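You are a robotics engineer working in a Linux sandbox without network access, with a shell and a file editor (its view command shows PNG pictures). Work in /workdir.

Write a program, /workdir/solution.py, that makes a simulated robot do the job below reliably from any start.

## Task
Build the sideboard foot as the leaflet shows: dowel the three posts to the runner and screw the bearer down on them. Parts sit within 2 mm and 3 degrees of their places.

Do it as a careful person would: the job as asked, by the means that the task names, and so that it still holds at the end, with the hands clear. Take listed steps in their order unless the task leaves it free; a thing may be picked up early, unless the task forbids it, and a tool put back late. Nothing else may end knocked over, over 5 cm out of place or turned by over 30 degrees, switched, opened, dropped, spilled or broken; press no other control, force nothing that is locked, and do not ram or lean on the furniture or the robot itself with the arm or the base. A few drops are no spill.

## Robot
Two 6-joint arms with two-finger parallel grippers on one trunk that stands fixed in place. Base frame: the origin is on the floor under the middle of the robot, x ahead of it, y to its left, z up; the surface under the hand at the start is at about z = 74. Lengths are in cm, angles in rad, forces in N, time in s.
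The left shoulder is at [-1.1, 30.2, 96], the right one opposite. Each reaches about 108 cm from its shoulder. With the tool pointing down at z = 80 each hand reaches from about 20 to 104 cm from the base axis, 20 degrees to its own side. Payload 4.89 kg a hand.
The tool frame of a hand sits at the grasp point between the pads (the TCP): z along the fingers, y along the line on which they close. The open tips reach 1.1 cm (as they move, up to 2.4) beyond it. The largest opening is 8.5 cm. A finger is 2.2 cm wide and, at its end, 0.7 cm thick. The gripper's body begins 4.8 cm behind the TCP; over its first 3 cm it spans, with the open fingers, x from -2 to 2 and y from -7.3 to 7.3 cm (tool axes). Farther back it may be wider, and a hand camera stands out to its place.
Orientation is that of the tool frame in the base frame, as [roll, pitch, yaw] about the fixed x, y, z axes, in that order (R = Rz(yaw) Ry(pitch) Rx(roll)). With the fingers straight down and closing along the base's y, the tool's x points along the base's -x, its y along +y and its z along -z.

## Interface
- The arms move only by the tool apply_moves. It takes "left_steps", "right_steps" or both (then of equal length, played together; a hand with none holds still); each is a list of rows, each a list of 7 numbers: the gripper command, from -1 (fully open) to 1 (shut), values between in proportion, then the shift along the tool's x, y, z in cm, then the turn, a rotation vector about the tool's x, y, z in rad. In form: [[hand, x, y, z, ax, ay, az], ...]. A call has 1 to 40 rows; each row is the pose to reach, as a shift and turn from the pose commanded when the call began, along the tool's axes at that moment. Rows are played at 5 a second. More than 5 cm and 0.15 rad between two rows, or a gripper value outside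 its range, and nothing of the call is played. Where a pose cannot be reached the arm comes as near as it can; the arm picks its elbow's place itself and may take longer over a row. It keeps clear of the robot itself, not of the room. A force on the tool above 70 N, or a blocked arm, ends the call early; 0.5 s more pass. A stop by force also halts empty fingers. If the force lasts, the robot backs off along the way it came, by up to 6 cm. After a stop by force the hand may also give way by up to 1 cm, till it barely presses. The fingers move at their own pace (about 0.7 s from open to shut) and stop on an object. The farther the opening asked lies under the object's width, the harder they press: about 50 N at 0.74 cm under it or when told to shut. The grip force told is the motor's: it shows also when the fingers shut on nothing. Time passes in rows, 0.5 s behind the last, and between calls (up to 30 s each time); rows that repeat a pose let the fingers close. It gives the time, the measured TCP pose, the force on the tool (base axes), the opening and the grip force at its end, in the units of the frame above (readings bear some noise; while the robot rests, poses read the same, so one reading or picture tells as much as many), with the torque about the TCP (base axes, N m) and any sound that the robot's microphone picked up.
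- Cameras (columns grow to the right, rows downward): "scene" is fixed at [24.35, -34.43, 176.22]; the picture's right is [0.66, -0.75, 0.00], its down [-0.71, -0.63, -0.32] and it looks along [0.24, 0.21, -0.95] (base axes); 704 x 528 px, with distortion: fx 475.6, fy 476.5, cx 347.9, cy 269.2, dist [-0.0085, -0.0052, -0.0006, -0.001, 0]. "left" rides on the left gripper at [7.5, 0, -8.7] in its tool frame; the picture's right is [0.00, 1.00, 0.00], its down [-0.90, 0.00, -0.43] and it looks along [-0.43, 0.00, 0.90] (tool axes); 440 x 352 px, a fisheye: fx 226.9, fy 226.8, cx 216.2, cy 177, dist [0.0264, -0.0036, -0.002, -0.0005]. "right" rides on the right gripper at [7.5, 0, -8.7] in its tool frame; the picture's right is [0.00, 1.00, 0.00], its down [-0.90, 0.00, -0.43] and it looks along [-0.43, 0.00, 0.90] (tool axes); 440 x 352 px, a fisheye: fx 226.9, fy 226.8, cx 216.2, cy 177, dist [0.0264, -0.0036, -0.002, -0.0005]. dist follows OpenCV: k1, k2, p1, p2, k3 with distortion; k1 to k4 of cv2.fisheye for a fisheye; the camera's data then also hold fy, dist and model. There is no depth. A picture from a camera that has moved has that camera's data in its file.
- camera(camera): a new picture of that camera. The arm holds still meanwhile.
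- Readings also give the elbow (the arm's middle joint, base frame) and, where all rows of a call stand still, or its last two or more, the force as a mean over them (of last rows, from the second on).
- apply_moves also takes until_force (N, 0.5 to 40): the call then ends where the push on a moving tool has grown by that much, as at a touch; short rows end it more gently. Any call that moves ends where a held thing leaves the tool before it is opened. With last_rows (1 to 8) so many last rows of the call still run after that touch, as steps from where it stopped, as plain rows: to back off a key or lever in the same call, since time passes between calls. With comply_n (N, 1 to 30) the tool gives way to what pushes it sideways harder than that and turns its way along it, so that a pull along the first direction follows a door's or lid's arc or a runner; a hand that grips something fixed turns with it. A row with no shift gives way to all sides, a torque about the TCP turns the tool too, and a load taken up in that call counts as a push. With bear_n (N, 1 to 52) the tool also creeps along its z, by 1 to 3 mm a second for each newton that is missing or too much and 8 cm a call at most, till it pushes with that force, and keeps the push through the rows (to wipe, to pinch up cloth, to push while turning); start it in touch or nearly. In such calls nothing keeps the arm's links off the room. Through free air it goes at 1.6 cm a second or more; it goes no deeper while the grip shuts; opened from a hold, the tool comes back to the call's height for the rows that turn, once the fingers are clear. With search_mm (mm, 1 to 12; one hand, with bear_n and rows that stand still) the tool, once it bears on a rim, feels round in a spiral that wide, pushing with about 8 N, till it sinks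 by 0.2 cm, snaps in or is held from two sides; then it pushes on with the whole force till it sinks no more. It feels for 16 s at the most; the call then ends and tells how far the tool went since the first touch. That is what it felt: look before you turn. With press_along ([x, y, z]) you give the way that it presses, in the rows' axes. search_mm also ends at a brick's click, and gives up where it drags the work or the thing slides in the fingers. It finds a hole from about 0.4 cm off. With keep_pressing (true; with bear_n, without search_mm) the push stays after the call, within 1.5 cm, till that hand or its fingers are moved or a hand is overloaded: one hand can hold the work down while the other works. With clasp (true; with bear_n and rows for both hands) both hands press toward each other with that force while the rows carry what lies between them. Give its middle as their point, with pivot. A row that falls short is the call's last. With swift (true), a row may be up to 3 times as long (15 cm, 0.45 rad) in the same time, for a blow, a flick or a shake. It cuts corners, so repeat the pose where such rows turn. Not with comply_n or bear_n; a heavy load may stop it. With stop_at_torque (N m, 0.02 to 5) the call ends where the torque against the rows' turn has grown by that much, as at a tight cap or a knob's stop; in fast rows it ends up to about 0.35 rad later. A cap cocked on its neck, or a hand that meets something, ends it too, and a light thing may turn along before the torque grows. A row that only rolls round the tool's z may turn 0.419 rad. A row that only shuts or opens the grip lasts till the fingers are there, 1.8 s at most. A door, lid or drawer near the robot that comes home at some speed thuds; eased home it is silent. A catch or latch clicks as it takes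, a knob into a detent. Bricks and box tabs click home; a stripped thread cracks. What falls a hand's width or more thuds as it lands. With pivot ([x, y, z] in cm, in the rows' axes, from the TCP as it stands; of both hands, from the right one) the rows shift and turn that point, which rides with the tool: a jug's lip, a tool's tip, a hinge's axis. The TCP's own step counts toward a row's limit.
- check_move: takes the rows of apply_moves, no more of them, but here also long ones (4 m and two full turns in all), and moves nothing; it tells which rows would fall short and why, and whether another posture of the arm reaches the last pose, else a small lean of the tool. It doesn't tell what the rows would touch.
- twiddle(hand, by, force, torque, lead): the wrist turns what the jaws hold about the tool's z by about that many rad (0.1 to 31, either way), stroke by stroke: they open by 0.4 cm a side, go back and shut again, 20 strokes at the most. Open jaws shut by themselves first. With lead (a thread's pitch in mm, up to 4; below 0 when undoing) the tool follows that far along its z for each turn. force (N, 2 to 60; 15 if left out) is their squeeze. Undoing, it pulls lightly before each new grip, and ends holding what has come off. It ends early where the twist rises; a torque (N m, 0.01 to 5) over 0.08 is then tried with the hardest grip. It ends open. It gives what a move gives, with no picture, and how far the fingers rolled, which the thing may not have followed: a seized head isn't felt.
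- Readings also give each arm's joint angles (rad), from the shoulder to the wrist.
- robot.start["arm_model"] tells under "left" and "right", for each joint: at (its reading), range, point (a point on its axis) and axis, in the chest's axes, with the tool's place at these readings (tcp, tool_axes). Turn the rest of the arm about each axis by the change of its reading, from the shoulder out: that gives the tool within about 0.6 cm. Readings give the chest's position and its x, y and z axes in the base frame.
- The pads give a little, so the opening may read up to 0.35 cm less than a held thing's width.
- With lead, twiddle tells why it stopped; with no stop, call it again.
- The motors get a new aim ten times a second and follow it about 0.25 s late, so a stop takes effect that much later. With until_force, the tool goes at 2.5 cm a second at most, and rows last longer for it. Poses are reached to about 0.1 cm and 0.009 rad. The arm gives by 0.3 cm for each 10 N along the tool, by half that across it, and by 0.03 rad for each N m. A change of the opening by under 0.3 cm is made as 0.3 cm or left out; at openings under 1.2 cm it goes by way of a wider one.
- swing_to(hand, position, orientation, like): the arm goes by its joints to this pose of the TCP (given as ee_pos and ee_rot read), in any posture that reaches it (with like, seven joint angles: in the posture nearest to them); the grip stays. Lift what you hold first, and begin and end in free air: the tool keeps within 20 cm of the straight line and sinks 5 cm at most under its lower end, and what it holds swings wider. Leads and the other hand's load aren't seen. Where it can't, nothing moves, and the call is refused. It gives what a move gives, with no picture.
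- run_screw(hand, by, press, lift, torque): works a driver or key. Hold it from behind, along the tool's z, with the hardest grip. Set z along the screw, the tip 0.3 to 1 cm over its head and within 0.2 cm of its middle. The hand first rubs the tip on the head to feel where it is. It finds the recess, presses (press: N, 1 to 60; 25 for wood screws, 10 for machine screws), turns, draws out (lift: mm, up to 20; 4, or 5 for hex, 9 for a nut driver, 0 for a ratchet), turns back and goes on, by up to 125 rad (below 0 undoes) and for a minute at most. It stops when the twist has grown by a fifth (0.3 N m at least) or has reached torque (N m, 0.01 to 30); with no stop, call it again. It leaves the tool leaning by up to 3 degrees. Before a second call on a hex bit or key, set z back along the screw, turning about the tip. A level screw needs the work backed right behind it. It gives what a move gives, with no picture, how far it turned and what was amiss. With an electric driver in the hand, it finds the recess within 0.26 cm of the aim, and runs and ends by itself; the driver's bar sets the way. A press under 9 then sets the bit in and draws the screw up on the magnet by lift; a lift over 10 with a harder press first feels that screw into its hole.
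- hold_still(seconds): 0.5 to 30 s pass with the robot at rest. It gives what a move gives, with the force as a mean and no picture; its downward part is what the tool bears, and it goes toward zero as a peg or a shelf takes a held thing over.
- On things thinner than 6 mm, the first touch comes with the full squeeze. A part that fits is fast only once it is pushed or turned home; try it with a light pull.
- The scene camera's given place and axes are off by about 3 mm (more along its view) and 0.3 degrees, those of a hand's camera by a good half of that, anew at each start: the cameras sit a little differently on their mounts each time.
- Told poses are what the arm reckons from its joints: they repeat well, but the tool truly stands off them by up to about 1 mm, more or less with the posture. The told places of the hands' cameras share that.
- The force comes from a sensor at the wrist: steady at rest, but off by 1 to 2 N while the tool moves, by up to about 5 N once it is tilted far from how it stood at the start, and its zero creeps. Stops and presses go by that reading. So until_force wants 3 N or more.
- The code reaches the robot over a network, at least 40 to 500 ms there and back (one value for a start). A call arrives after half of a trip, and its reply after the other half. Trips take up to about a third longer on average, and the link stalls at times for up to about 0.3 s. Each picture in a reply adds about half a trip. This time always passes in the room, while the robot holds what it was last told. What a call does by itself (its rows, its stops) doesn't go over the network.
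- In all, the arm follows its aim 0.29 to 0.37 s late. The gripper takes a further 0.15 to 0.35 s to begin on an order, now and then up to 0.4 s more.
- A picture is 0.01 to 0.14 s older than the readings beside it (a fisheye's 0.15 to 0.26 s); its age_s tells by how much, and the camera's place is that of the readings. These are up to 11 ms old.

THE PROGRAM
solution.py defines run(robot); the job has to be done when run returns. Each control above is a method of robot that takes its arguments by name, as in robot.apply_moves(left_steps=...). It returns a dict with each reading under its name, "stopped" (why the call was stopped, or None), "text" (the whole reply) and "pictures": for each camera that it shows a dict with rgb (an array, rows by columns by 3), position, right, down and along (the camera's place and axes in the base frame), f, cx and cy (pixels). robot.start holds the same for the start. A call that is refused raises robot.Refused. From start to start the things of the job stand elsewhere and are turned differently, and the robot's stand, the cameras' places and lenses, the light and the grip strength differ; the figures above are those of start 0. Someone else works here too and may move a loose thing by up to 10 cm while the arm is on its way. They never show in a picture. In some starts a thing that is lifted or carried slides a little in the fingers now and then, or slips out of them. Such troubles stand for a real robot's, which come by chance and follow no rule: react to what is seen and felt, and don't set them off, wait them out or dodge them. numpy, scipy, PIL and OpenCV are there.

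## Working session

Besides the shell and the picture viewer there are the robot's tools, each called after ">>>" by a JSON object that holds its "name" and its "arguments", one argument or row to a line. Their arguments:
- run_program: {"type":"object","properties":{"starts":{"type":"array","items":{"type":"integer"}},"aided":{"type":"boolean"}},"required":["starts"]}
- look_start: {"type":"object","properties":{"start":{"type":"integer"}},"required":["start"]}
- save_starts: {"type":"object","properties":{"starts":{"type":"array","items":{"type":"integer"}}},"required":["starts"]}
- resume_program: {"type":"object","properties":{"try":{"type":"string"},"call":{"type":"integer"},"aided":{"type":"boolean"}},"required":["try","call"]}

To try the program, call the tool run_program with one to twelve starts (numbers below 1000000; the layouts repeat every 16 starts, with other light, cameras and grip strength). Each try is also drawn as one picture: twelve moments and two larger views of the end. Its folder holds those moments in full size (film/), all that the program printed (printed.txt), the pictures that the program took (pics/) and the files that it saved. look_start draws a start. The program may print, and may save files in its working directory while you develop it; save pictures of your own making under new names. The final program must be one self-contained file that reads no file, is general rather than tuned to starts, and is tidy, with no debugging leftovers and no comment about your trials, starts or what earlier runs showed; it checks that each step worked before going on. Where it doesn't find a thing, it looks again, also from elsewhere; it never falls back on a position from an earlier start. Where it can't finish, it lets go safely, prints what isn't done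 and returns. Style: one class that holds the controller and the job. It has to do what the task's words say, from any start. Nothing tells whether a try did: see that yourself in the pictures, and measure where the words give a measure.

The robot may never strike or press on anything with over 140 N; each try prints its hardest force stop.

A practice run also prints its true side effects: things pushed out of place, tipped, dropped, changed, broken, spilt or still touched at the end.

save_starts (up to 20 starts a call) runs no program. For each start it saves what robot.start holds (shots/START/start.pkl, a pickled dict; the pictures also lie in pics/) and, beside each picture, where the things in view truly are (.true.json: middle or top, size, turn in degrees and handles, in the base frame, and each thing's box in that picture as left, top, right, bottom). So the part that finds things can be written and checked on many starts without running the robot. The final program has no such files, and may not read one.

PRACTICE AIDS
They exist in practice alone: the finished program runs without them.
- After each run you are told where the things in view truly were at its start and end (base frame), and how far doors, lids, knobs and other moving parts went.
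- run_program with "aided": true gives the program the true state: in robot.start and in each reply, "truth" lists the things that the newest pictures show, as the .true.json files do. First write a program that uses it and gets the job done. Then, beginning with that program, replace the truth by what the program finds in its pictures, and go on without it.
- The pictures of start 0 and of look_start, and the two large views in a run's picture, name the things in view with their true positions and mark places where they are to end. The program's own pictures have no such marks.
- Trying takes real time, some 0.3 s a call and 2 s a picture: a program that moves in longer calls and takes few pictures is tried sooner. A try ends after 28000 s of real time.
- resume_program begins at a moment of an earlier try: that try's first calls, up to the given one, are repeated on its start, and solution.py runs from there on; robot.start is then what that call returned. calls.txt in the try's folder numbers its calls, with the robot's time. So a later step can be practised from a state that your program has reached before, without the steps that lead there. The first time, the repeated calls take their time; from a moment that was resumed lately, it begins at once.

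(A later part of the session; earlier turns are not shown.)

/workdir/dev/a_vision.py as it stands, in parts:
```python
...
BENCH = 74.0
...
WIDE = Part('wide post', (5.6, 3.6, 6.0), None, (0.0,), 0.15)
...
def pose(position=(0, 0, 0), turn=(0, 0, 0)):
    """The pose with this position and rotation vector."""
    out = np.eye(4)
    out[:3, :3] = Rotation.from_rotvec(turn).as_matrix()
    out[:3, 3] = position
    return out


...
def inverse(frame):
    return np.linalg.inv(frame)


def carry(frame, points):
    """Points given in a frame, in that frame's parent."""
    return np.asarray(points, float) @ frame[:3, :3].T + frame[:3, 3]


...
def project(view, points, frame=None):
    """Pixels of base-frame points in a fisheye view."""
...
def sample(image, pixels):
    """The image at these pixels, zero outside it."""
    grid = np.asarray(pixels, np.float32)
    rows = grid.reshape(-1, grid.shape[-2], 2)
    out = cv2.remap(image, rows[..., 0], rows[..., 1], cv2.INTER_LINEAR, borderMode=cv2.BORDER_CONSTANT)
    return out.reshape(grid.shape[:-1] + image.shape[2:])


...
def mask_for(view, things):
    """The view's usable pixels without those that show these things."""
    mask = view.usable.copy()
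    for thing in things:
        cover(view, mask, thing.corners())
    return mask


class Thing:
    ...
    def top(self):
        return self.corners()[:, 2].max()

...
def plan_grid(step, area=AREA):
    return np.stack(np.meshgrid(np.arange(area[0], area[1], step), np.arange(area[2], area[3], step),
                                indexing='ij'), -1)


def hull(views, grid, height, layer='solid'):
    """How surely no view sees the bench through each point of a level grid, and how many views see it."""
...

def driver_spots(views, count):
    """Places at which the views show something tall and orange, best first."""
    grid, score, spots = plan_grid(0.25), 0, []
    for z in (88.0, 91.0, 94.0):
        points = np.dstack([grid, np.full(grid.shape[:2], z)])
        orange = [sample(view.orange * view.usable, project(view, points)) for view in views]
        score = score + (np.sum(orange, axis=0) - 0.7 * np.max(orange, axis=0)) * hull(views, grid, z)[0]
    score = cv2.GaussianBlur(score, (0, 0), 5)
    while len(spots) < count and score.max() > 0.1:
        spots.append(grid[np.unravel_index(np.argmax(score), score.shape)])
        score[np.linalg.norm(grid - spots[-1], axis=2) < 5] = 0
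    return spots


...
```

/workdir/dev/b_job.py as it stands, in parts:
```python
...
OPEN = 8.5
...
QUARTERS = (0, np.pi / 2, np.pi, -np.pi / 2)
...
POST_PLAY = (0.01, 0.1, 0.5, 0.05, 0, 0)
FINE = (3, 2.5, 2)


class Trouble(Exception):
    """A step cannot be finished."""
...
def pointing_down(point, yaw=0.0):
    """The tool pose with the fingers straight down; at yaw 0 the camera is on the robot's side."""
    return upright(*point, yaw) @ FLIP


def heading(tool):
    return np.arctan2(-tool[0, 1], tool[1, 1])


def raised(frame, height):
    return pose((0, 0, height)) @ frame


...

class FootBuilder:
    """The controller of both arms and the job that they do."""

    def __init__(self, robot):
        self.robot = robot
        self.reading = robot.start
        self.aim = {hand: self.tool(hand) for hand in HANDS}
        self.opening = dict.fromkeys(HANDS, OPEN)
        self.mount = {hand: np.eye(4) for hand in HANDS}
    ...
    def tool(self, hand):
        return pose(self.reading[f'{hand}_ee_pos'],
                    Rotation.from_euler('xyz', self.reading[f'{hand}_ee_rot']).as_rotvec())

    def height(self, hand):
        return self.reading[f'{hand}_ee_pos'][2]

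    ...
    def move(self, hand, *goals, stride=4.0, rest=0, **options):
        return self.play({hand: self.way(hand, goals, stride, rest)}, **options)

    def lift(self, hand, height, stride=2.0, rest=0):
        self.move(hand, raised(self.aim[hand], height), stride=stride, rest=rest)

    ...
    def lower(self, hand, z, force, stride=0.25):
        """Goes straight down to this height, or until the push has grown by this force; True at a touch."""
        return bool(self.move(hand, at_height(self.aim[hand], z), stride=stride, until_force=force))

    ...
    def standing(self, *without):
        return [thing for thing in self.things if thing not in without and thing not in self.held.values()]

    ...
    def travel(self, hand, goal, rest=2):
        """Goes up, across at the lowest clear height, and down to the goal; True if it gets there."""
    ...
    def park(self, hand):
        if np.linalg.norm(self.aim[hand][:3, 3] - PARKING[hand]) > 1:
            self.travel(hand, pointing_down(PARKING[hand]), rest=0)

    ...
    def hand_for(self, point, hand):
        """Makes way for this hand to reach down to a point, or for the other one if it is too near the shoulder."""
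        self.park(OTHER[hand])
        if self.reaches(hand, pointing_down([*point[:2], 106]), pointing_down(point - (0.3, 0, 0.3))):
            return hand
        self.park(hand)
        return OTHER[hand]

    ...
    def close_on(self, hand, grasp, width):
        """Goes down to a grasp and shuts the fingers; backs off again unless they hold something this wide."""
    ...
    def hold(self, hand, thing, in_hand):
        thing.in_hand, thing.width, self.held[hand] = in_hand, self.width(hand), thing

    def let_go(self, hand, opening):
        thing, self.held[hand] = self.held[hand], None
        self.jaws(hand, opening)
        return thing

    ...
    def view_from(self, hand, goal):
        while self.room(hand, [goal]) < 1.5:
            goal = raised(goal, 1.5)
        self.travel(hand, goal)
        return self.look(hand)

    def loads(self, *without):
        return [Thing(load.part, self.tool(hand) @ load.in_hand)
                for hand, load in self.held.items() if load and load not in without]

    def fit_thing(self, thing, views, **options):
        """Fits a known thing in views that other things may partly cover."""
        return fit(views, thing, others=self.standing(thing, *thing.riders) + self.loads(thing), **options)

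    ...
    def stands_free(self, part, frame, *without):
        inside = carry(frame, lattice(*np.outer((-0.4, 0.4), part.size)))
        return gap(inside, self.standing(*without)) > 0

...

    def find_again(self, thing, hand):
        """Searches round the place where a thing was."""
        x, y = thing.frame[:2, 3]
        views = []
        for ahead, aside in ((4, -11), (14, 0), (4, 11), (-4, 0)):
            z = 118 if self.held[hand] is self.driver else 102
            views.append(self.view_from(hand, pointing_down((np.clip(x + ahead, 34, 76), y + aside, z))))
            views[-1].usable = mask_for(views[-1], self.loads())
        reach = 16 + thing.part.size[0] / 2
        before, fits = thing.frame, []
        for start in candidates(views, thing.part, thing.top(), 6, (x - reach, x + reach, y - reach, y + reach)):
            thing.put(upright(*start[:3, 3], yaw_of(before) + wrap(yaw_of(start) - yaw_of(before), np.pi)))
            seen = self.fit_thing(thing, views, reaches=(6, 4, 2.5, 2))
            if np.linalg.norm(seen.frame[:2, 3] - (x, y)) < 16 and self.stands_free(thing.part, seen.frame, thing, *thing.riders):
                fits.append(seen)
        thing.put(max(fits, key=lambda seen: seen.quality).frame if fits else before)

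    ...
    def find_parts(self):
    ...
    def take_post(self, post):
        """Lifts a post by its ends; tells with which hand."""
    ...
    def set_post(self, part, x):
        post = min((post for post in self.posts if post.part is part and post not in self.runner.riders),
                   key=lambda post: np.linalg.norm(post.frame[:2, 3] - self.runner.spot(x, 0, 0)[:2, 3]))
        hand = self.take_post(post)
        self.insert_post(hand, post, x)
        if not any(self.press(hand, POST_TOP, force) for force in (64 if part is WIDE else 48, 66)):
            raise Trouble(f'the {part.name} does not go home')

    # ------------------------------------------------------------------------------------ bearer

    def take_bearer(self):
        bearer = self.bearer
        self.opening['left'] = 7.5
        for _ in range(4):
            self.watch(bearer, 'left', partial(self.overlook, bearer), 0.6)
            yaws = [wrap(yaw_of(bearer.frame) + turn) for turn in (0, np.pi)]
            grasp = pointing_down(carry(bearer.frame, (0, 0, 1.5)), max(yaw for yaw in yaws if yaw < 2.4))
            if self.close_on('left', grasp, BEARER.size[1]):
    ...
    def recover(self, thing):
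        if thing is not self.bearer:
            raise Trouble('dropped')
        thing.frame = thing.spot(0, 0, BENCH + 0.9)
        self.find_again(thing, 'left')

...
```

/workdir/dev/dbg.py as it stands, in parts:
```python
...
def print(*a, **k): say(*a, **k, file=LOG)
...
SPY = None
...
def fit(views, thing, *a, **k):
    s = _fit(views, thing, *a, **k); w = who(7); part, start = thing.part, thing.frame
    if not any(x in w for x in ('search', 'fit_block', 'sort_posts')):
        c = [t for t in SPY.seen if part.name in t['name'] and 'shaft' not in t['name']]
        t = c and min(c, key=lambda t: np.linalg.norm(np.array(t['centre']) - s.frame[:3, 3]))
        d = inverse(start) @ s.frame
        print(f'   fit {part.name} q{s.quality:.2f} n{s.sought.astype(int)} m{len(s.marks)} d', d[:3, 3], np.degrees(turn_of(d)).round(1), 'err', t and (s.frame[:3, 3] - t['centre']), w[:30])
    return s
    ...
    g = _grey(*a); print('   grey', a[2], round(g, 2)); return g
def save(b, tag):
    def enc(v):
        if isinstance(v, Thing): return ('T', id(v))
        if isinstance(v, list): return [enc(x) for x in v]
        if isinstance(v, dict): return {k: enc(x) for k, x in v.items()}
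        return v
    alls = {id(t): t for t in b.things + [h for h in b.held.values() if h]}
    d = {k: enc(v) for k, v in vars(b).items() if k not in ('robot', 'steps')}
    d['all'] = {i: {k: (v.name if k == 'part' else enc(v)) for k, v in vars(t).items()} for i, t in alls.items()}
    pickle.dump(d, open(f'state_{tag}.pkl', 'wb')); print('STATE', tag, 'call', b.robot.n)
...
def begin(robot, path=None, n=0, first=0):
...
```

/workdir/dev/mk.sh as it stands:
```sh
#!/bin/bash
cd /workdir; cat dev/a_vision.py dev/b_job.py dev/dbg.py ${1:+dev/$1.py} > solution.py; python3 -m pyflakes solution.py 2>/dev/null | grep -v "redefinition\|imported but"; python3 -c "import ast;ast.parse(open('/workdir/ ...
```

View /workdir/pics/a.png

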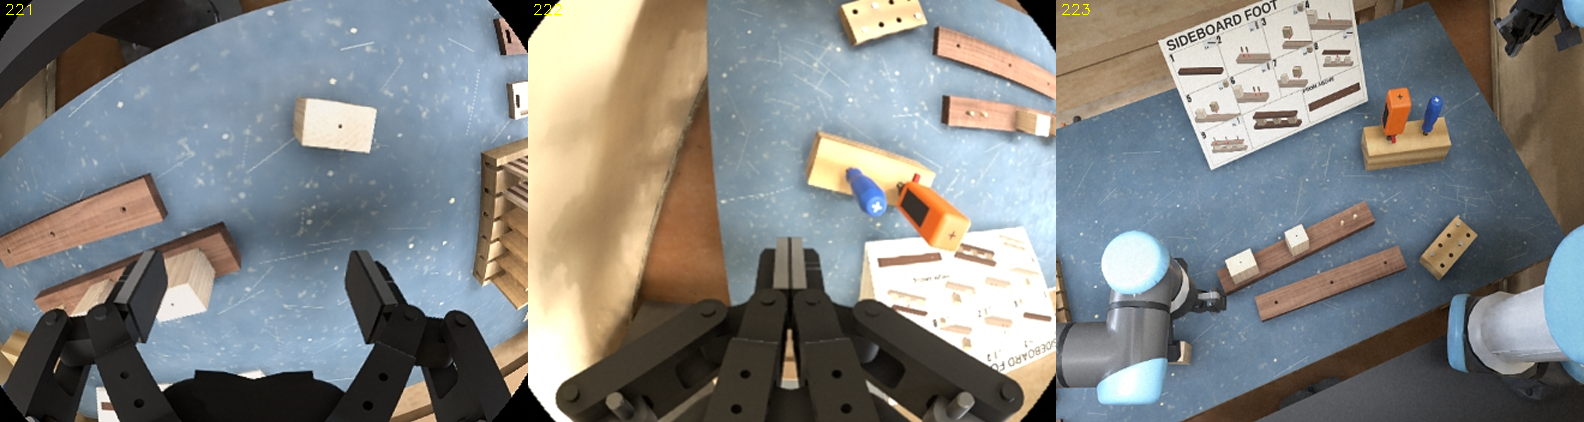

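```bash
cd /workdir && for d in runs/02[2469]_*; do a=$(stat -c %Y $d/state_0.pkl); echo -n "$d start $(date -u -d @$a +%H:%M) :"; for i in 1 2 3 4 5 6 7 8 9 10 11 12 13 14; do [ -f $d/state_$i.pkl ] && echo -n " $(( ($(stat -c %Y $d/state_$i.pkl)-a) ))"; done; echo " end $(( $(stat -c %Y $d/log.txt)-a ))"; done; uptime
```

```text
runs/022_start112 start 22:04 : 119 187 251 328 401 end 441
runs/022_start114 start 22:05 : 101 150 195 261 327 396 459 519 608 end 776
runs/022_start115 start 22:04 : 102 157 218 284 344 432 489 539 628 end 782
runs/022_start116 start 22:04 : 115 182 248 325 398 475 550 629 726 end 904
runs/022_start118 start 22:05 : 99 154 205 272 334 401 462 527 621 end 788
runs/022_start120 start 22:04 : 102 156 214 279 338 411 472 529 end 604
runs/024_start120 start 23:13 : 109 152 204 265 319 388 452 507 585 674 700 end 912
runs/024_start121 start 23:13 : 104 146 188 247 299 366 421 470 541 622 649 843 1011 1274 end 1295
runs/024_start122 start 23:12 : 118 166 224 295 356 442 508 577 654 712 738 end 1015
runs/024_start123 start 23:13 : 112 159 214 274 333 415 477 539 630 681 706 end 901
runs/024_start124 start 23:13 : 109 155 211 282 352 426 490 546 620 668 696 886 end 1068
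runs/024_start125 start 23:12 : 109 155 210 275 333 403 464 524 640 688 714 877 end 1076
runs/026_start125 start 23:48 : 127 178 239 306 370 450 520 577 662 718 end 1490
runs/026_start126 start 23:49 : 131 end 175
runs/029_start125 start 00:22 : 109 157 223 299 361 431 500 563 643 743 1129 1448 1789 1819 end 1847
runs/029_start126 start 00:22 : 106 163 229 284 352 422 495 560 end 596
 00:55:48 up  6:48,  0 users,  load average: 0.08, 0.02, 0.01
```

```bash
cd /workdir && python3 - <<'E'
p='dev/a_vision.py'; s=open(p).read()
def rep(a,b,n=1):
    global s
    assert s.count(a)==n,(a,s.count(a)); s=s.replace(a,b)
rep('''def driver_spots(views, count):''','''def tumbled_poses(views, part, middle, others):
    """Poses, turned any way, at which the part fills the palest lumps round a place that are not other things."""
    step, (x, y) = 0.3, middle
    grid, heights = plan_grid(step, (x - 24, x + 24, y - 24, y + 24)), np.arange(BENCH - 0.45, BENCH + 15, step)
    places = np.stack([np.dstack([grid, np.full(grid.shape[:2], z)]) for z in heights], axis=2)
    pale = np.dstack([filled * (seen > 1) for filled, seen in (hull(views, grid, z, 'pale') for z in heights)])
    pale[places[..., 2] < BENCH] = 0
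    for other in others:
        pale[(np.abs(carry(inverse(other.frame), places)) < np.divide(other.part.size, 2)).all(axis=-1)] = 0
    lumps = ndimage.uniform_filter(pale, 13, mode='constant') - ndimage.uniform_filter(pale, (33, 33, 13), mode='constant')
    shell = np.array(list(product((-1, -0.5, 0, 0.5, 1), repeat=3)))
    shell = shell[(np.abs(shell) == 1).sum(axis=1) > 1] * (np.divide(part.size, 2) - 0.15)
    turns = Rotation.random(2500, random_state=0)
    bodies = np.round(np.einsum('tij,pj->tpi', turns.as_matrix(), shell) / step).astype(int)
    for _ in range(3):
        lump = np.unravel_index(np.argmax(lumps), lumps.shape)
        if lumps[lump] < 0.25:
            break
        cells = np.array(list(product(range(-4, 5, 2), repeat=3))) + lump
        scores = np.array([pale[tuple(np.clip(bodies + cell, 0, np.subtract(pale.shape, 1)).T)].mean(axis=0) for cell in cells])
        yield [pose(places[0, 0, 0] + step * cells[np.argmax(scores[:, k])], turns[k].as_rotvec())
               for k in np.argsort(-scores.max(axis=0))[:10]]
        lumps[np.linalg.norm(places[..., :2] - places[lump][:2], axis=-1) < 5] = 0


def shows_foot(views, post, others):
    """Above zero if the dowel holes are in the face of the post that its z points to."""
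    ring = np.array([(0.27 * np.cos(angle), 0.27 * np.sin(angle)) for angle in np.arange(0, 6.2, 0.5)])
    holes = np.vstack([ring + (x, 0) for x in ((-1.6, 1.6) if post.part is WIDE else (0,))])
    face = np.array(list(product(np.linspace(-1.5, 1.5, 7), (-1.2, -0.9, 0.9, 1.2))))
    evidence = 0.0
    for view, side in product(views, (1, -1)):
        eye = carry(inverse(post.frame), view.frame[:3, 3]) - (0, 0, 3 * side)
        facing = side * eye[2] / np.linalg.norm(eye)
        inner, outer = (project(view, carry(post.frame, np.insert(spots, 2, 3 * side, axis=1))) for spots in (holes, face))
        if facing > 0.4 and sample(mask_for(view, others), inner).min() > 0.99:
            darkness = np.median(sample(view.light, outer)) - sample(view.light, inner).mean()
            evidence += side * facing * np.clip(darkness - 0.25, -0.2, 0.2)
    return evidence


def driver_spots(views, count):''')
open(p,'w').write(s)

p='dev/b_job.py'; s=open(p).read()
rep("FINE = (3, 2.5, 2)\n","FINE = (3, 2.5, 2)\nTUMBLED = (1.0, 1.0, 1.0, 0.4, 0.4, 0.4)\n")
rep('''    def find_again(self, thing, hand):
        """Searches round the place where a thing was."""
        x, y = thing.frame[:2, 3]
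        views = []
        for ahead, aside in ((4, -11), (14, 0), (4, 11), (-4, 0)):
            z = 118 if self.held[hand] is self.driver else 102
            views.append(self.view_from(hand, pointing_down((np.clip(x + ahead, 34, 76), y + aside, z))))
            views[-1].usable = mask_for(views[-1], self.loads())
''','''    def look_around(self, hand, x, y):
        views = []
        for ahead, aside in ((4, -11), (14, 0), (4, 11), (-4, 0)):
            z = 118 if self.held[hand] is self.driver else 102
            views.append(self.view_from(hand, pointing_down((np.clip(x + ahead, 34, 76), y + aside, z))))
            views[-1].usable = mask_for(views[-1], self.loads())
        return views

    def find_again(self, thing, hand):
        """Searches round the place where a thing was."""
        x, y = thing.frame[:2, 3]
        views = self.look_around(hand, x, y)
''')
rep('''    # ------------------------------------------------------------------------------------ bearer
''','''    # ------------------------------------------------------------------------------------ a fallen post

    def fit_tumbled(self, post, views, starts):
        post.holes, fits = [], []
        for post.frame in starts:
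            fits.append(self.fit_thing(post, views, slack=TUMBLED, reaches=(7, 5, 3, 2.5, 2)))
        best = max(fits, key=lambda seen: seen.quality)
        post.holes, post.frame = list(post.part.marks), best.frame
        return best.quality

    def find_fallen(self, post):
        self.park('right')
        x, y = post.frame[:2, 3]
        for ahead, aside in ((0, 0), (0, 16), (14, 0), (0, -16), (-12, 0)):
            views = self.look_around('left', x + ahead, y + aside)
            for starts in tumbled_poses(views, post.part, (x + ahead, y + aside), self.standing(post)):
                if self.fit_tumbled(post, views, starts) > 0.55 and self.stands_free(post.part, post.frame, post):
                    return
        raise Trouble(f'the fallen {post.part.name} is not found')

    def inspect(self, post):
        """Measures how a post lies and which end is its foot; False if it is not where it was thought."""
        self.park('right')
        views = [self.view_from('left', pointing_down(post.frame[:3, 3], yaw) @ pose(turn=(0, -0.3, 0)) @ pose((0, 0, -11)))
                 for yaw in (-2.0, 0.0, 2.0)]
        swaps = [pose(turn=turn) for turn in (*np.eye(3) * np.pi / 2, *np.outer((0, 1, -1), (1.2092,) * 3))]
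        quality = self.fit_tumbled(post, views, [post.frame @ swap for swap in swaps])
        if shows_foot(views, post, self.standing(post)) > 0:
            post.frame = post.frame @ pose(turn=(np.pi, 0, 0))
        return quality > 0.6

    def tipping_grasp(self, frame):
        """The grasp, leaning toward the robot, from which a post on the bench can be tipped toward it."""
        across = max((*frame[:3, :3].T, *-frame[:3, :3].T), key=lambda axis: axis[1])
        return pointing_down(frame[:3, 3], np.arctan2(-across[0], across[1])) @ pose(turn=(0, 0.96, 0)) @ pose((0, 0, -1.2))

    def clear_spot(self, post):
        """The place on the bench with the most room for tipping a post."""
        def room(spot):
            level = pointing_down((*spot, BENCH + 2.5))
            return min(4.0, self.room('left', [level @ pose(turn=(0, lean, 0)) for lean in (0.96, 0, -0.61)], post))

        self.opening['left'] = 7.5
        return max(product(np.arange(40, 64, 2), np.arange(4, 25, 2)),
                   key=lambda spot: room(spot) - 0.02 * np.linalg.norm(np.subtract(spot, (50, 19))))

    def fetching_grasp(self, hand, post):
        """The grasp from above, on any two faces of a post, that leaves the hand most room."""
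        options = []
        for axis, side, back in product(range(3), (1, -1), (0.9, 2.0)):
            across = side * post.frame[:3, axis]
            level = pointing_down(post.frame[:3, 3], np.arctan2(-across[0], across[1]))
            grasp = level @ pose(turn=(-np.arcsin(across[2]), 0, 0)) @ pose((0, 0, -back))
            if abs(across[2]) < 0.6:
                self.opening[hand] = post.part.size[axis] + 1.8
                room = min(0.8, self.room(hand, [raised(grasp, z) for z in (0, 2, 4, 6)], post))
                options.append((room - 0.2 * back - 0.5 * abs(across[2]) - 0.03 * abs(heading(grasp)), grasp))
        return max(options, key=lambda option: option[0])[1]

    def shift_post(self, hand, post, grasp, goal):
        in_hand = inverse(grasp) @ post.frame
        width = np.abs(in_hand[1, :3]) @ post.part.size
        self.opening[hand] = width + 1.8
        if self.close_on(hand, grasp, width):
            self.hold(hand, post, in_hand)
            self.lift(hand, 4.5)
            self.travel(hand, raised(goal @ inverse(in_hand), 4.5), rest=1)
            self.lower(hand, self.height(hand) - 5, 5, 0.3)
            self.let_go(hand, width + 1.8).frame = goal
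            self.lift(hand, 8)

    def stand_up(self, post):
        """Finds a fallen post and tips it, a quarter turn at a time, till it stands on its foot."""
        self.find_fallen(post)
        for _ in range(7):
            if not self.inspect(post):
                self.find_fallen(post)
                continue
            spot = self.clear_spot(post)
            ready = laid_down(post.part, post.frame, spot)
            in_place = np.linalg.norm(ready[:3, 3] - post.frame[:3, 3]) < 2
            flat = post.top() < BENCH + 6.4 and np.abs(post.frame[2, :3]).max() > 0.995
            grasp = self.grasp('left', raised(post.frame, 0.7), QUARTERS[1::2], post)
            if flat and post.frame[2, 2] > 0.9 and (in_place or self.room('left', [grasp], post) > 0.8):
                post.frame = post.spot(0, 0, BENCH + 3)
                return
            if flat and in_place and (post.frame[0, 2] > 0.9 or post.frame[2, 2] < -0.9):
                grasp = self.tipping_grasp(post.frame)
                tipped = pose(turn=-np.pi / 2 * grasp[:3, 1]) @ post.frame
                self.shift_post('left', post, grasp, laid_down(post.part, tipped, spot))
            else:
                hand = self.hand_for(raised(post.frame, 0.9)[:3, 3], 'left')
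                self.shift_post(hand, post, self.fetching_grasp(hand, post), ready)
        raise Trouble(f'the fallen {post.part.name} cannot be stood up')

    # ------------------------------------------------------------------------------------ bearer
''')
rep('''class FootBuilder:''','''def laid_down(part, frame, spot):
    """The pose square on the bench at a spot with the same face up; a top that lies points away from the robot."""
    up = np.argmax(np.abs(frame[2, :3]))
    axes = np.zeros((3, 3))
    axes[2, up] = np.sign(frame[2, up])
    ahead = 2 if up != 2 else np.argmax(np.abs(frame[0, :2]))
    axes[0, ahead] = 1 if up != 2 else np.sign(frame[0, ahead])
    axes[1] = np.cross(axes[2], axes[0])
    return pose((*spot, BENCH + part.size[up] / 2), Rotation.from_matrix(axes).as_rotvec())


class FootBuilder:''')
rep('''        if thing is not self.bearer:
            raise Trouble('dropped')
''','''        if thing in self.posts:
            return self.stand_up(thing)
        if thing is not self.bearer:
            raise Trouble(f'the fallen {thing.part.name} cannot be taken up again')
''')
open(p,'w').write(s)
p='dev/dbg.py'; s=open(p).read()
rep("('search', 'fit_block', 'sort_posts')","('search', 'fit_block', 'sort_posts', 'fit_tumbled')")
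rep("def save(b, tag):","""_foot = shows_foot
def shows_foot(views, post, others):
    e = _foot(views, post, others); print('   foot', round(e, 2)); return e
_tumbled = FootBuilder.fit_tumbled
def fit_tumbled(self, post, views, starts):
    q = _tumbled(self, post, views, starts)
    c = [t for t in SPY.seen if post.part.name in t['name']]
    t = c and min(c, key=lambda t: np.linalg.norm(np.array(t['centre']) - post.frame[:3, 3]))
    print(f'   tumbled {post.part.name} q{q:.2f} at', post.frame[:3, 3], 'up', post.frame[2, :3], 'z', post.frame[:3, 2], 'err', t and post.frame[:3, 3] - t['centre'], t and (t.get('size'), t.get('tilt')))
    return q
FootBuilder.fit_tumbled = fit_tumbled
def save(b, tag):""")
open(p,'w').write(s)
E
cat > dev/e13.py <<'E'
def run(robot):
    b = begin(robot)
    try:
        b.find_parts(); save(b, 1)
        rng = np.random.default_rng(int(abs(robot.start['left_ee_pos'][0]) * 1000))
        for k, post in enumerate(b.posts):
            hand = b.take_post(post)
            near = rng.random() < 0.5
            p = b.runner.spot(rng.uniform(-16, 0), rng.uniform(-5, 5), 0)[:2, 3] if near else post.frame[:2, 3] + rng.uniform(-3, 3, 2) + (3, -3)
            goal = pointing_down((*p, rng.uniform(84, 89)), rng.uniform(-1.5, 1.5)) @ pose(turn=(rng.uniform(-.3, .3), rng.uniform(-1.0, 1.0), 0))
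            b.travel(hand, raised(goal, 3)); b.move(hand, goal, rest=1)
            b.let_go(hand, OPEN); post.frame = b.tool(hand) @ post.in_hand
            b.lift(hand, 5); save(b, f'd{k}'); print('DROP', k, post.part.name, near)
            try: b.stand_up(post); print('UP', k)
            except Slipped as e: print('SLIPPED'); b.let_go(e.args[0], OPEN); b.stand_up(post); print('UP', k)
    except Exception: print('CRASH', traceback.format_exc())
E
dev/mk.sh e13
```

```text
(no output)
```

>>> {"name": "run_program", "arguments": {
  "starts": [128,129,130,131],
  "aided": true
}}

```text
start 128: the program ran to its end; ended at 207 s after 99 calls; force stops 0; side effects: none; picture: runs/030_start128/film.png
truly, at the start (base frame, cm): foot runner middle [54.1, -9.4, 75.3], turned -82.0 degrees; wide post middle [39.3, 14.7, 77.0], turned -159.0 degrees; narrow post middle [60.5, 13.6, 77.0], turned 122.0 degrees; wide post middle [70.4, 13.9, 77.0], turned -167.0 degrees; foot bearer middle [40.1, -17.4, 74.9], turned -81.0 degrees; wooden dowel middle [45.6, -37.5, 77.8], turned -99.0 degrees; wooden dowel middle [45.2, -40.4, 77.8], turned -99.0 degrees; wood screw middle [44.7, -43.4, 76.6], turned -99.0 degrees; wooden dowel middle [44.1, -46.3, 77.8], turned -99.0 degrees; wooden dowel middle [48.1, -40.9, 77.8], turned -99.0 degrees; wooden dowel middle [47.6, -43.9, 77.8], turned -99.0 degrees; wood screw middle [47.2, -46.8, 76.6], turned -99.0 degrees; screw stand middle [46.4, -42.1, 75.9], turned -99.0 degrees; electric cross screwdriver middle [70.0, -26.8, 89.9], turned -115.0 degrees; cross screwdriver middle [66.6, -34.5, 84.1], turned -115.0 degrees; way bar (green end pushed in: it drives in; red: o middle [69.6, -26.6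, 84.8], slid to 0.5 (shut -0.5, open 0.5)
truly, at the end (base frame, cm): foot runner middle [54.1, -9.4, 75.3], turned -82.0 degrees; wide post middle [39.3, 14.7, 77.0], turned -159.0 degrees; narrow post middle [60.5, 13.6, 77.0], turned 122.0 degrees; wide post middle [48.0, 23.9, 76.8], turned 180.0 degrees; foot bearer middle [40.1, -17.4, 74.9], turned -81.0 degrees; wooden dowel middle [45.2, -40.4, 77.8], turned -99.0 degrees; wooden dowel middle [44.1, -46.3, 77.8], turned -99.0 degrees; wooden dowel middle [48.1, -40.9, 77.8], turned -99.0 degrees; wooden dowel middle [47.6, -43.9, 77.8], turned -99.0 degrees; striped model door middle [53.7, 42.5, 79.5], turned -90.0 degrees; striped model door middle [57.2, 42.5, 79.5], turned -90.0 degrees; wide back panel middle [60.7, 42.5, 79.5], turned -90.0 degrees; narrow back panel middle [64.2, 42.5, 79.5], turned -90.0 degrees; panel holder middle [62.5, 42.5, 75.5], turned -90.0 degrees; narrow back panel middle [67.7, 42.5, 79.5], turned -90.0 degrees; wide back panel middle [71.2, 42.5, 79.5], turned -90.0 degrees
truly, parts that move: way bar (green end pushed in: it drives in; red: o slides from -5 (shut) to 5 (open) mm: 5 at the start, 5 to 5 on the way, 5 at the end; electric cross screwdriver shaft turns from 0 (shut) to 360 (open) degrees: -0 at the start, -0 to -0 on the way, -0 at the end

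start 129: the program ran to its end; ended at 393 s after 183 calls; force stops 0; side effects: none; picture: runs/030_start129/film.png
truly, at the start (base frame, cm): foot runner middle [52.6, -7.9, 75.3], turned -74.0 degrees; wide post middle [51.7, 26.5, 77.0], turned 177.0 degrees; narrow post middle [38.1, 18.8, 77.0], turned 166.0 degrees; wide post middle [59.7, 20.8, 77.0], turned -172.0 degrees; foot bearer middle [39.7, -5.2, 74.9], turned -93.0 degrees; wooden dowel middle [34.3, -30.1, 77.8], turned -97.0 degrees; wooden dowel middle [33.9, -33.1, 77.8], turned -97.0 degrees; wood screw middle [33.6, -36.1, 76.6], turned -97.0 degrees; wooden dowel middle [33.2, -39.0, 77.8], turned -97.0 degrees; wood screw middle [37.3, -30.5, 76.6], turned -97.0 degrees; wooden dowel middle [36.9, -33.4, 77.8], turned -97.0 degrees; wooden dowel middle [36.5, -36.4, 77.8], turned -97.0 degrees; wood screw middle [36.2, -39.4, 76.6], turned -97.0 degrees; electric cross screwdriver middle [58.3, -37.5, 89.9], turned -127.0 degrees; cross screwdriver middle [53.3, -44.2, 84.1], turned -127.0 degrees; way bar (green end pushed in: it drives in; red: o middle [57.9, -37.2, 84.8], slid to 0.5 (shut -0.5, open 0.5)
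truly, at the end (base frame, cm): foot runner middle [52.6, -7.9, 75.3], turned -74.0 degrees; wide post middle [51.7, 26.5, 77.0], turned 177.0 degrees; narrow post middle [56.1, 8.1, 75.8], turned -26.0 degrees; wide post middle [59.7, 20.8, 77.0], turned -172.0 degrees; foot bearer middle [39.7, -5.2, 74.9], turned -93.0 degrees; wooden dowel middle [34.3, -30.1, 77.8], turned -97.0 degrees; wooden dowel middle [33.9, -33.1, 77.8], turned -97.0 degrees; wood screw middle [33.6, -36.1, 76.6], turned -97.0 degrees; wooden dowel middle [33.2, -39.0, 77.8], turned -97.0 degrees; wood screw middle [37.3, -30.5, 76.6], turned -97.0 degrees; wooden dowel middle [36.9, -33.4, 77.8], turned -97.0 degrees; wooden dowel middle [36.5, -36.4, 77.8], turned -97.0 degrees; wood screw middle [36.2, -39.4, 76.6], turned -97.0 degrees; cross screwdriver middle [53.3, -44.2, 84.1], turned -127.0 degrees; electric cross screwdriver middle [58.3, -37.5, 89.9], turned -127.0 degrees; way bar (green end pushed in: it drives in; red: o middle [57.9, -37.2, 84.8], slid to 0.5 (shut -0.5, open 0.5)
truly, parts that move: way bar (green end pushed in: it drives in; red: o slides from -5 (shut) to 5 (open) mm: 5 at the start, 5 to 5 on the way, 5 at the end; electric cross screwdriver shaft turns from 0 (shut) to 360 (open) degrees: -0 at the start, -0 to -0 on the way, -0 at the end

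start 130: the program ran to its end; ended at 391 s after 171 calls; force stops 0; side effects: none; picture: runs/030_start130/film.png
truly, at the start (base frame, cm): foot runner middle [54.4, -9.3, 75.3], turned -78.0 degrees; wide post middle [42.5, 16.7, 77.0], turned 173.0 degrees; narrow post middle [36.2, 13.7, 77.0], turned 161.0 degrees; wide post middle [57.2, 14.2, 77.0], turned 144.0 degrees; foot bearer middle [41.0, -8.0, 74.9], turned -79.0 degrees; wooden dowel middle [40.4, -34.2, 77.8], turned -126.0 degrees; wooden dowel middle [38.7, -36.7, 77.8], turned -126.0 degrees; wood screw middle [36.9, -39.1, 76.6], turned -126.0 degrees; wooden dowel middle [35.1, -41.5, 77.8], turned -126.0 degrees; wood screw middle [42.9, -36.0, 76.6], turned -126.0 degrees; wooden dowel middle [41.1, -38.4, 77.8], turned -126.0 degrees; wooden dowel middle [39.3, -40.9, 77.8], turned -126.0 degrees; wood screw middle [37.6, -43.3, 76.6], turned -126.0 degrees; electric cross screwdriver middle [62.0, -36.4, 89.9], turned -124.0 degrees; cross screwdriver middle [57.4, -43.4, 84.1], turned -124.0 degrees; way bar (green end pushed in: it drives in; red: o middle [61.6, -36.2, 84.8], slid to 0.5 (shut -0.5, open 0.5)
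truly, at the end (base frame, cm): foot runner middle [54.4, -9.3, 75.3], turned -78.0 degrees; wide post middle [46.0, 23.9, 75.8], turned 180.0 degrees; narrow post middle [36.2, 13.7, 77.0], turned 161.0 degrees; wide post middle [58.0, 13.8, 77.0], turned 175.0 degrees; foot bearer middle [41.0, -8.0, 74.9], turned -79.0 degrees; wooden dowel middle [40.4, -34.2, 77.8], turned -126.0 degrees; wooden dowel middle [38.7, -36.7, 77.8], turned -126.0 degrees; wood screw middle [36.9, -39.1, 76.6], turned -126.0 degrees; wooden dowel middle [35.1, -41.5, 77.8], turned -126.0 degrees; wood screw middle [42.9, -36.0, 76.6], turned -126.0 degrees; wooden dowel middle [41.1, -38.4, 77.8], turned -126.0 degrees; wooden dowel middle [39.3, -40.9, 77.8], turned -126.0 degrees; wood screw middle [37.6, -43.3, 76.6], turned -126.0 degrees; striped model door middle [48.7, 42.5, 79.5], turned -90.0 degrees; striped model door middle [52.2, 42.5, 79.5], turned -90.0 degrees; wide back panel middle [55.7, 42.5, 79.5], turned -90.0 degrees
truly, parts that move: way bar (green end pushed in: it drives in; red: o slides from -5 (shut) to 5 (open) mm: 5 at the start, 5 to 5 on the way, 5 at the end

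start 131: the program ran to its end; ended at 473 s after 228 calls; force stops 0; side effects: none; picture: runs/030_start131/film.png
truly, at the start (base frame, cm): foot runner middle [43.1, -3.6, 75.3], turned -92.0 degrees; wide post middle [33.5, 26.8, 77.0], turned 158.0 degrees; narrow post middle [53.0, 19.1, 77.0], turned 120.0 degrees; wide post middle [52.3, 28.2, 77.0], turned 158.0 degrees; foot bearer middle [31.3, -10.3, 74.9], turned -78.0 degrees; wooden dowel middle [32.3, -31.8, 77.8], turned -72.0 degrees; wooden dowel middle [33.2, -34.7, 77.8], turned -72.0 degrees; wood screw middle [34.2, -37.5, 76.6], turned -72.0 degrees; wooden dowel middle [35.1, -40.4, 77.8], turned -72.0 degrees; wood screw middle [35.1, -30.9, 76.6], turned -72.0 degrees; wooden dowel middle [36.0, -33.7, 77.8], turned -72.0 degrees; wooden dowel middle [37.0, -36.6, 77.8], turned -72.0 degrees; wood screw middle [38.0, -39.4, 76.6], turned -72.0 degrees; electric cross screwdriver middle [48.0, -36.9, 89.9], turned -83.0 degrees; cross screwdriver middle [49.2, -45.2, 84.1], turned -83.0 degrees; way bar (green end pushed in: it drives in; red: o middle [47.5, -36.9, 84.8], slid to 0.5 (shut -0.5, open 0.5)
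truly, at the end (base frame, cm): foot runner middle [43.1, -3.6, 75.3], turned -92.0 degrees; wide post middle [62.0, 4.0, 75.8], turned 0.0 degrees; narrow post middle [53.0, 19.1, 77.0], turned 120.0 degrees; wide post middle [52.3, 28.2, 77.0], turned 158.0 degrees; foot bearer middle [31.3, -10.3, 74.9], turned -78.0 degrees; wooden dowel middle [32.3, -31.8, 77.8], turned -72.0 degrees; wooden dowel middle [33.2, -34.7, 77.8], turned -72.0 degrees; wooden dowel middle [35.1, -40.4, 77.8], turned -72.0 degrees; wooden dowel middle [36.0, -33.7, 77.8], turned -72.0 degrees; wooden dowel middle [37.0, -36.6, 77.8], turned -72.0 degrees; foot leaflet middle [75.1, 8.1, 87.3], turned -88.0 degrees; cross screwdriver middle [49.2, -45.2, 84.1], turned -83.0 degrees; electric cross screwdriver middle [48.0, -36.9, 89.9], turned -83.0 degrees; way bar (green end pushed in: it drives in; red: o middle [47.5, -36.9, 84.8], slid to 0.5 (shut -0.5, open 0.5); electric cross screwdriver shaft middle [48.1, -36.9, 79.5], turned to -0.0 degrees (shut 0.0, open 360.0); tool block middle [48.7, -41.1, 77.5], turned -83.0 degrees
truly, parts that move: way bar (green end pushed in: it drives in; red: o slides from -5 (shut) to 5 (open) mm: 5 at the start, 5 to 5 on the way, 5 at the end; electric cross screwdriver shaft turns from 0 (shut) to 360 (open) degrees: -0 at the start, -0 to -0 on the way, -0 at the end
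```

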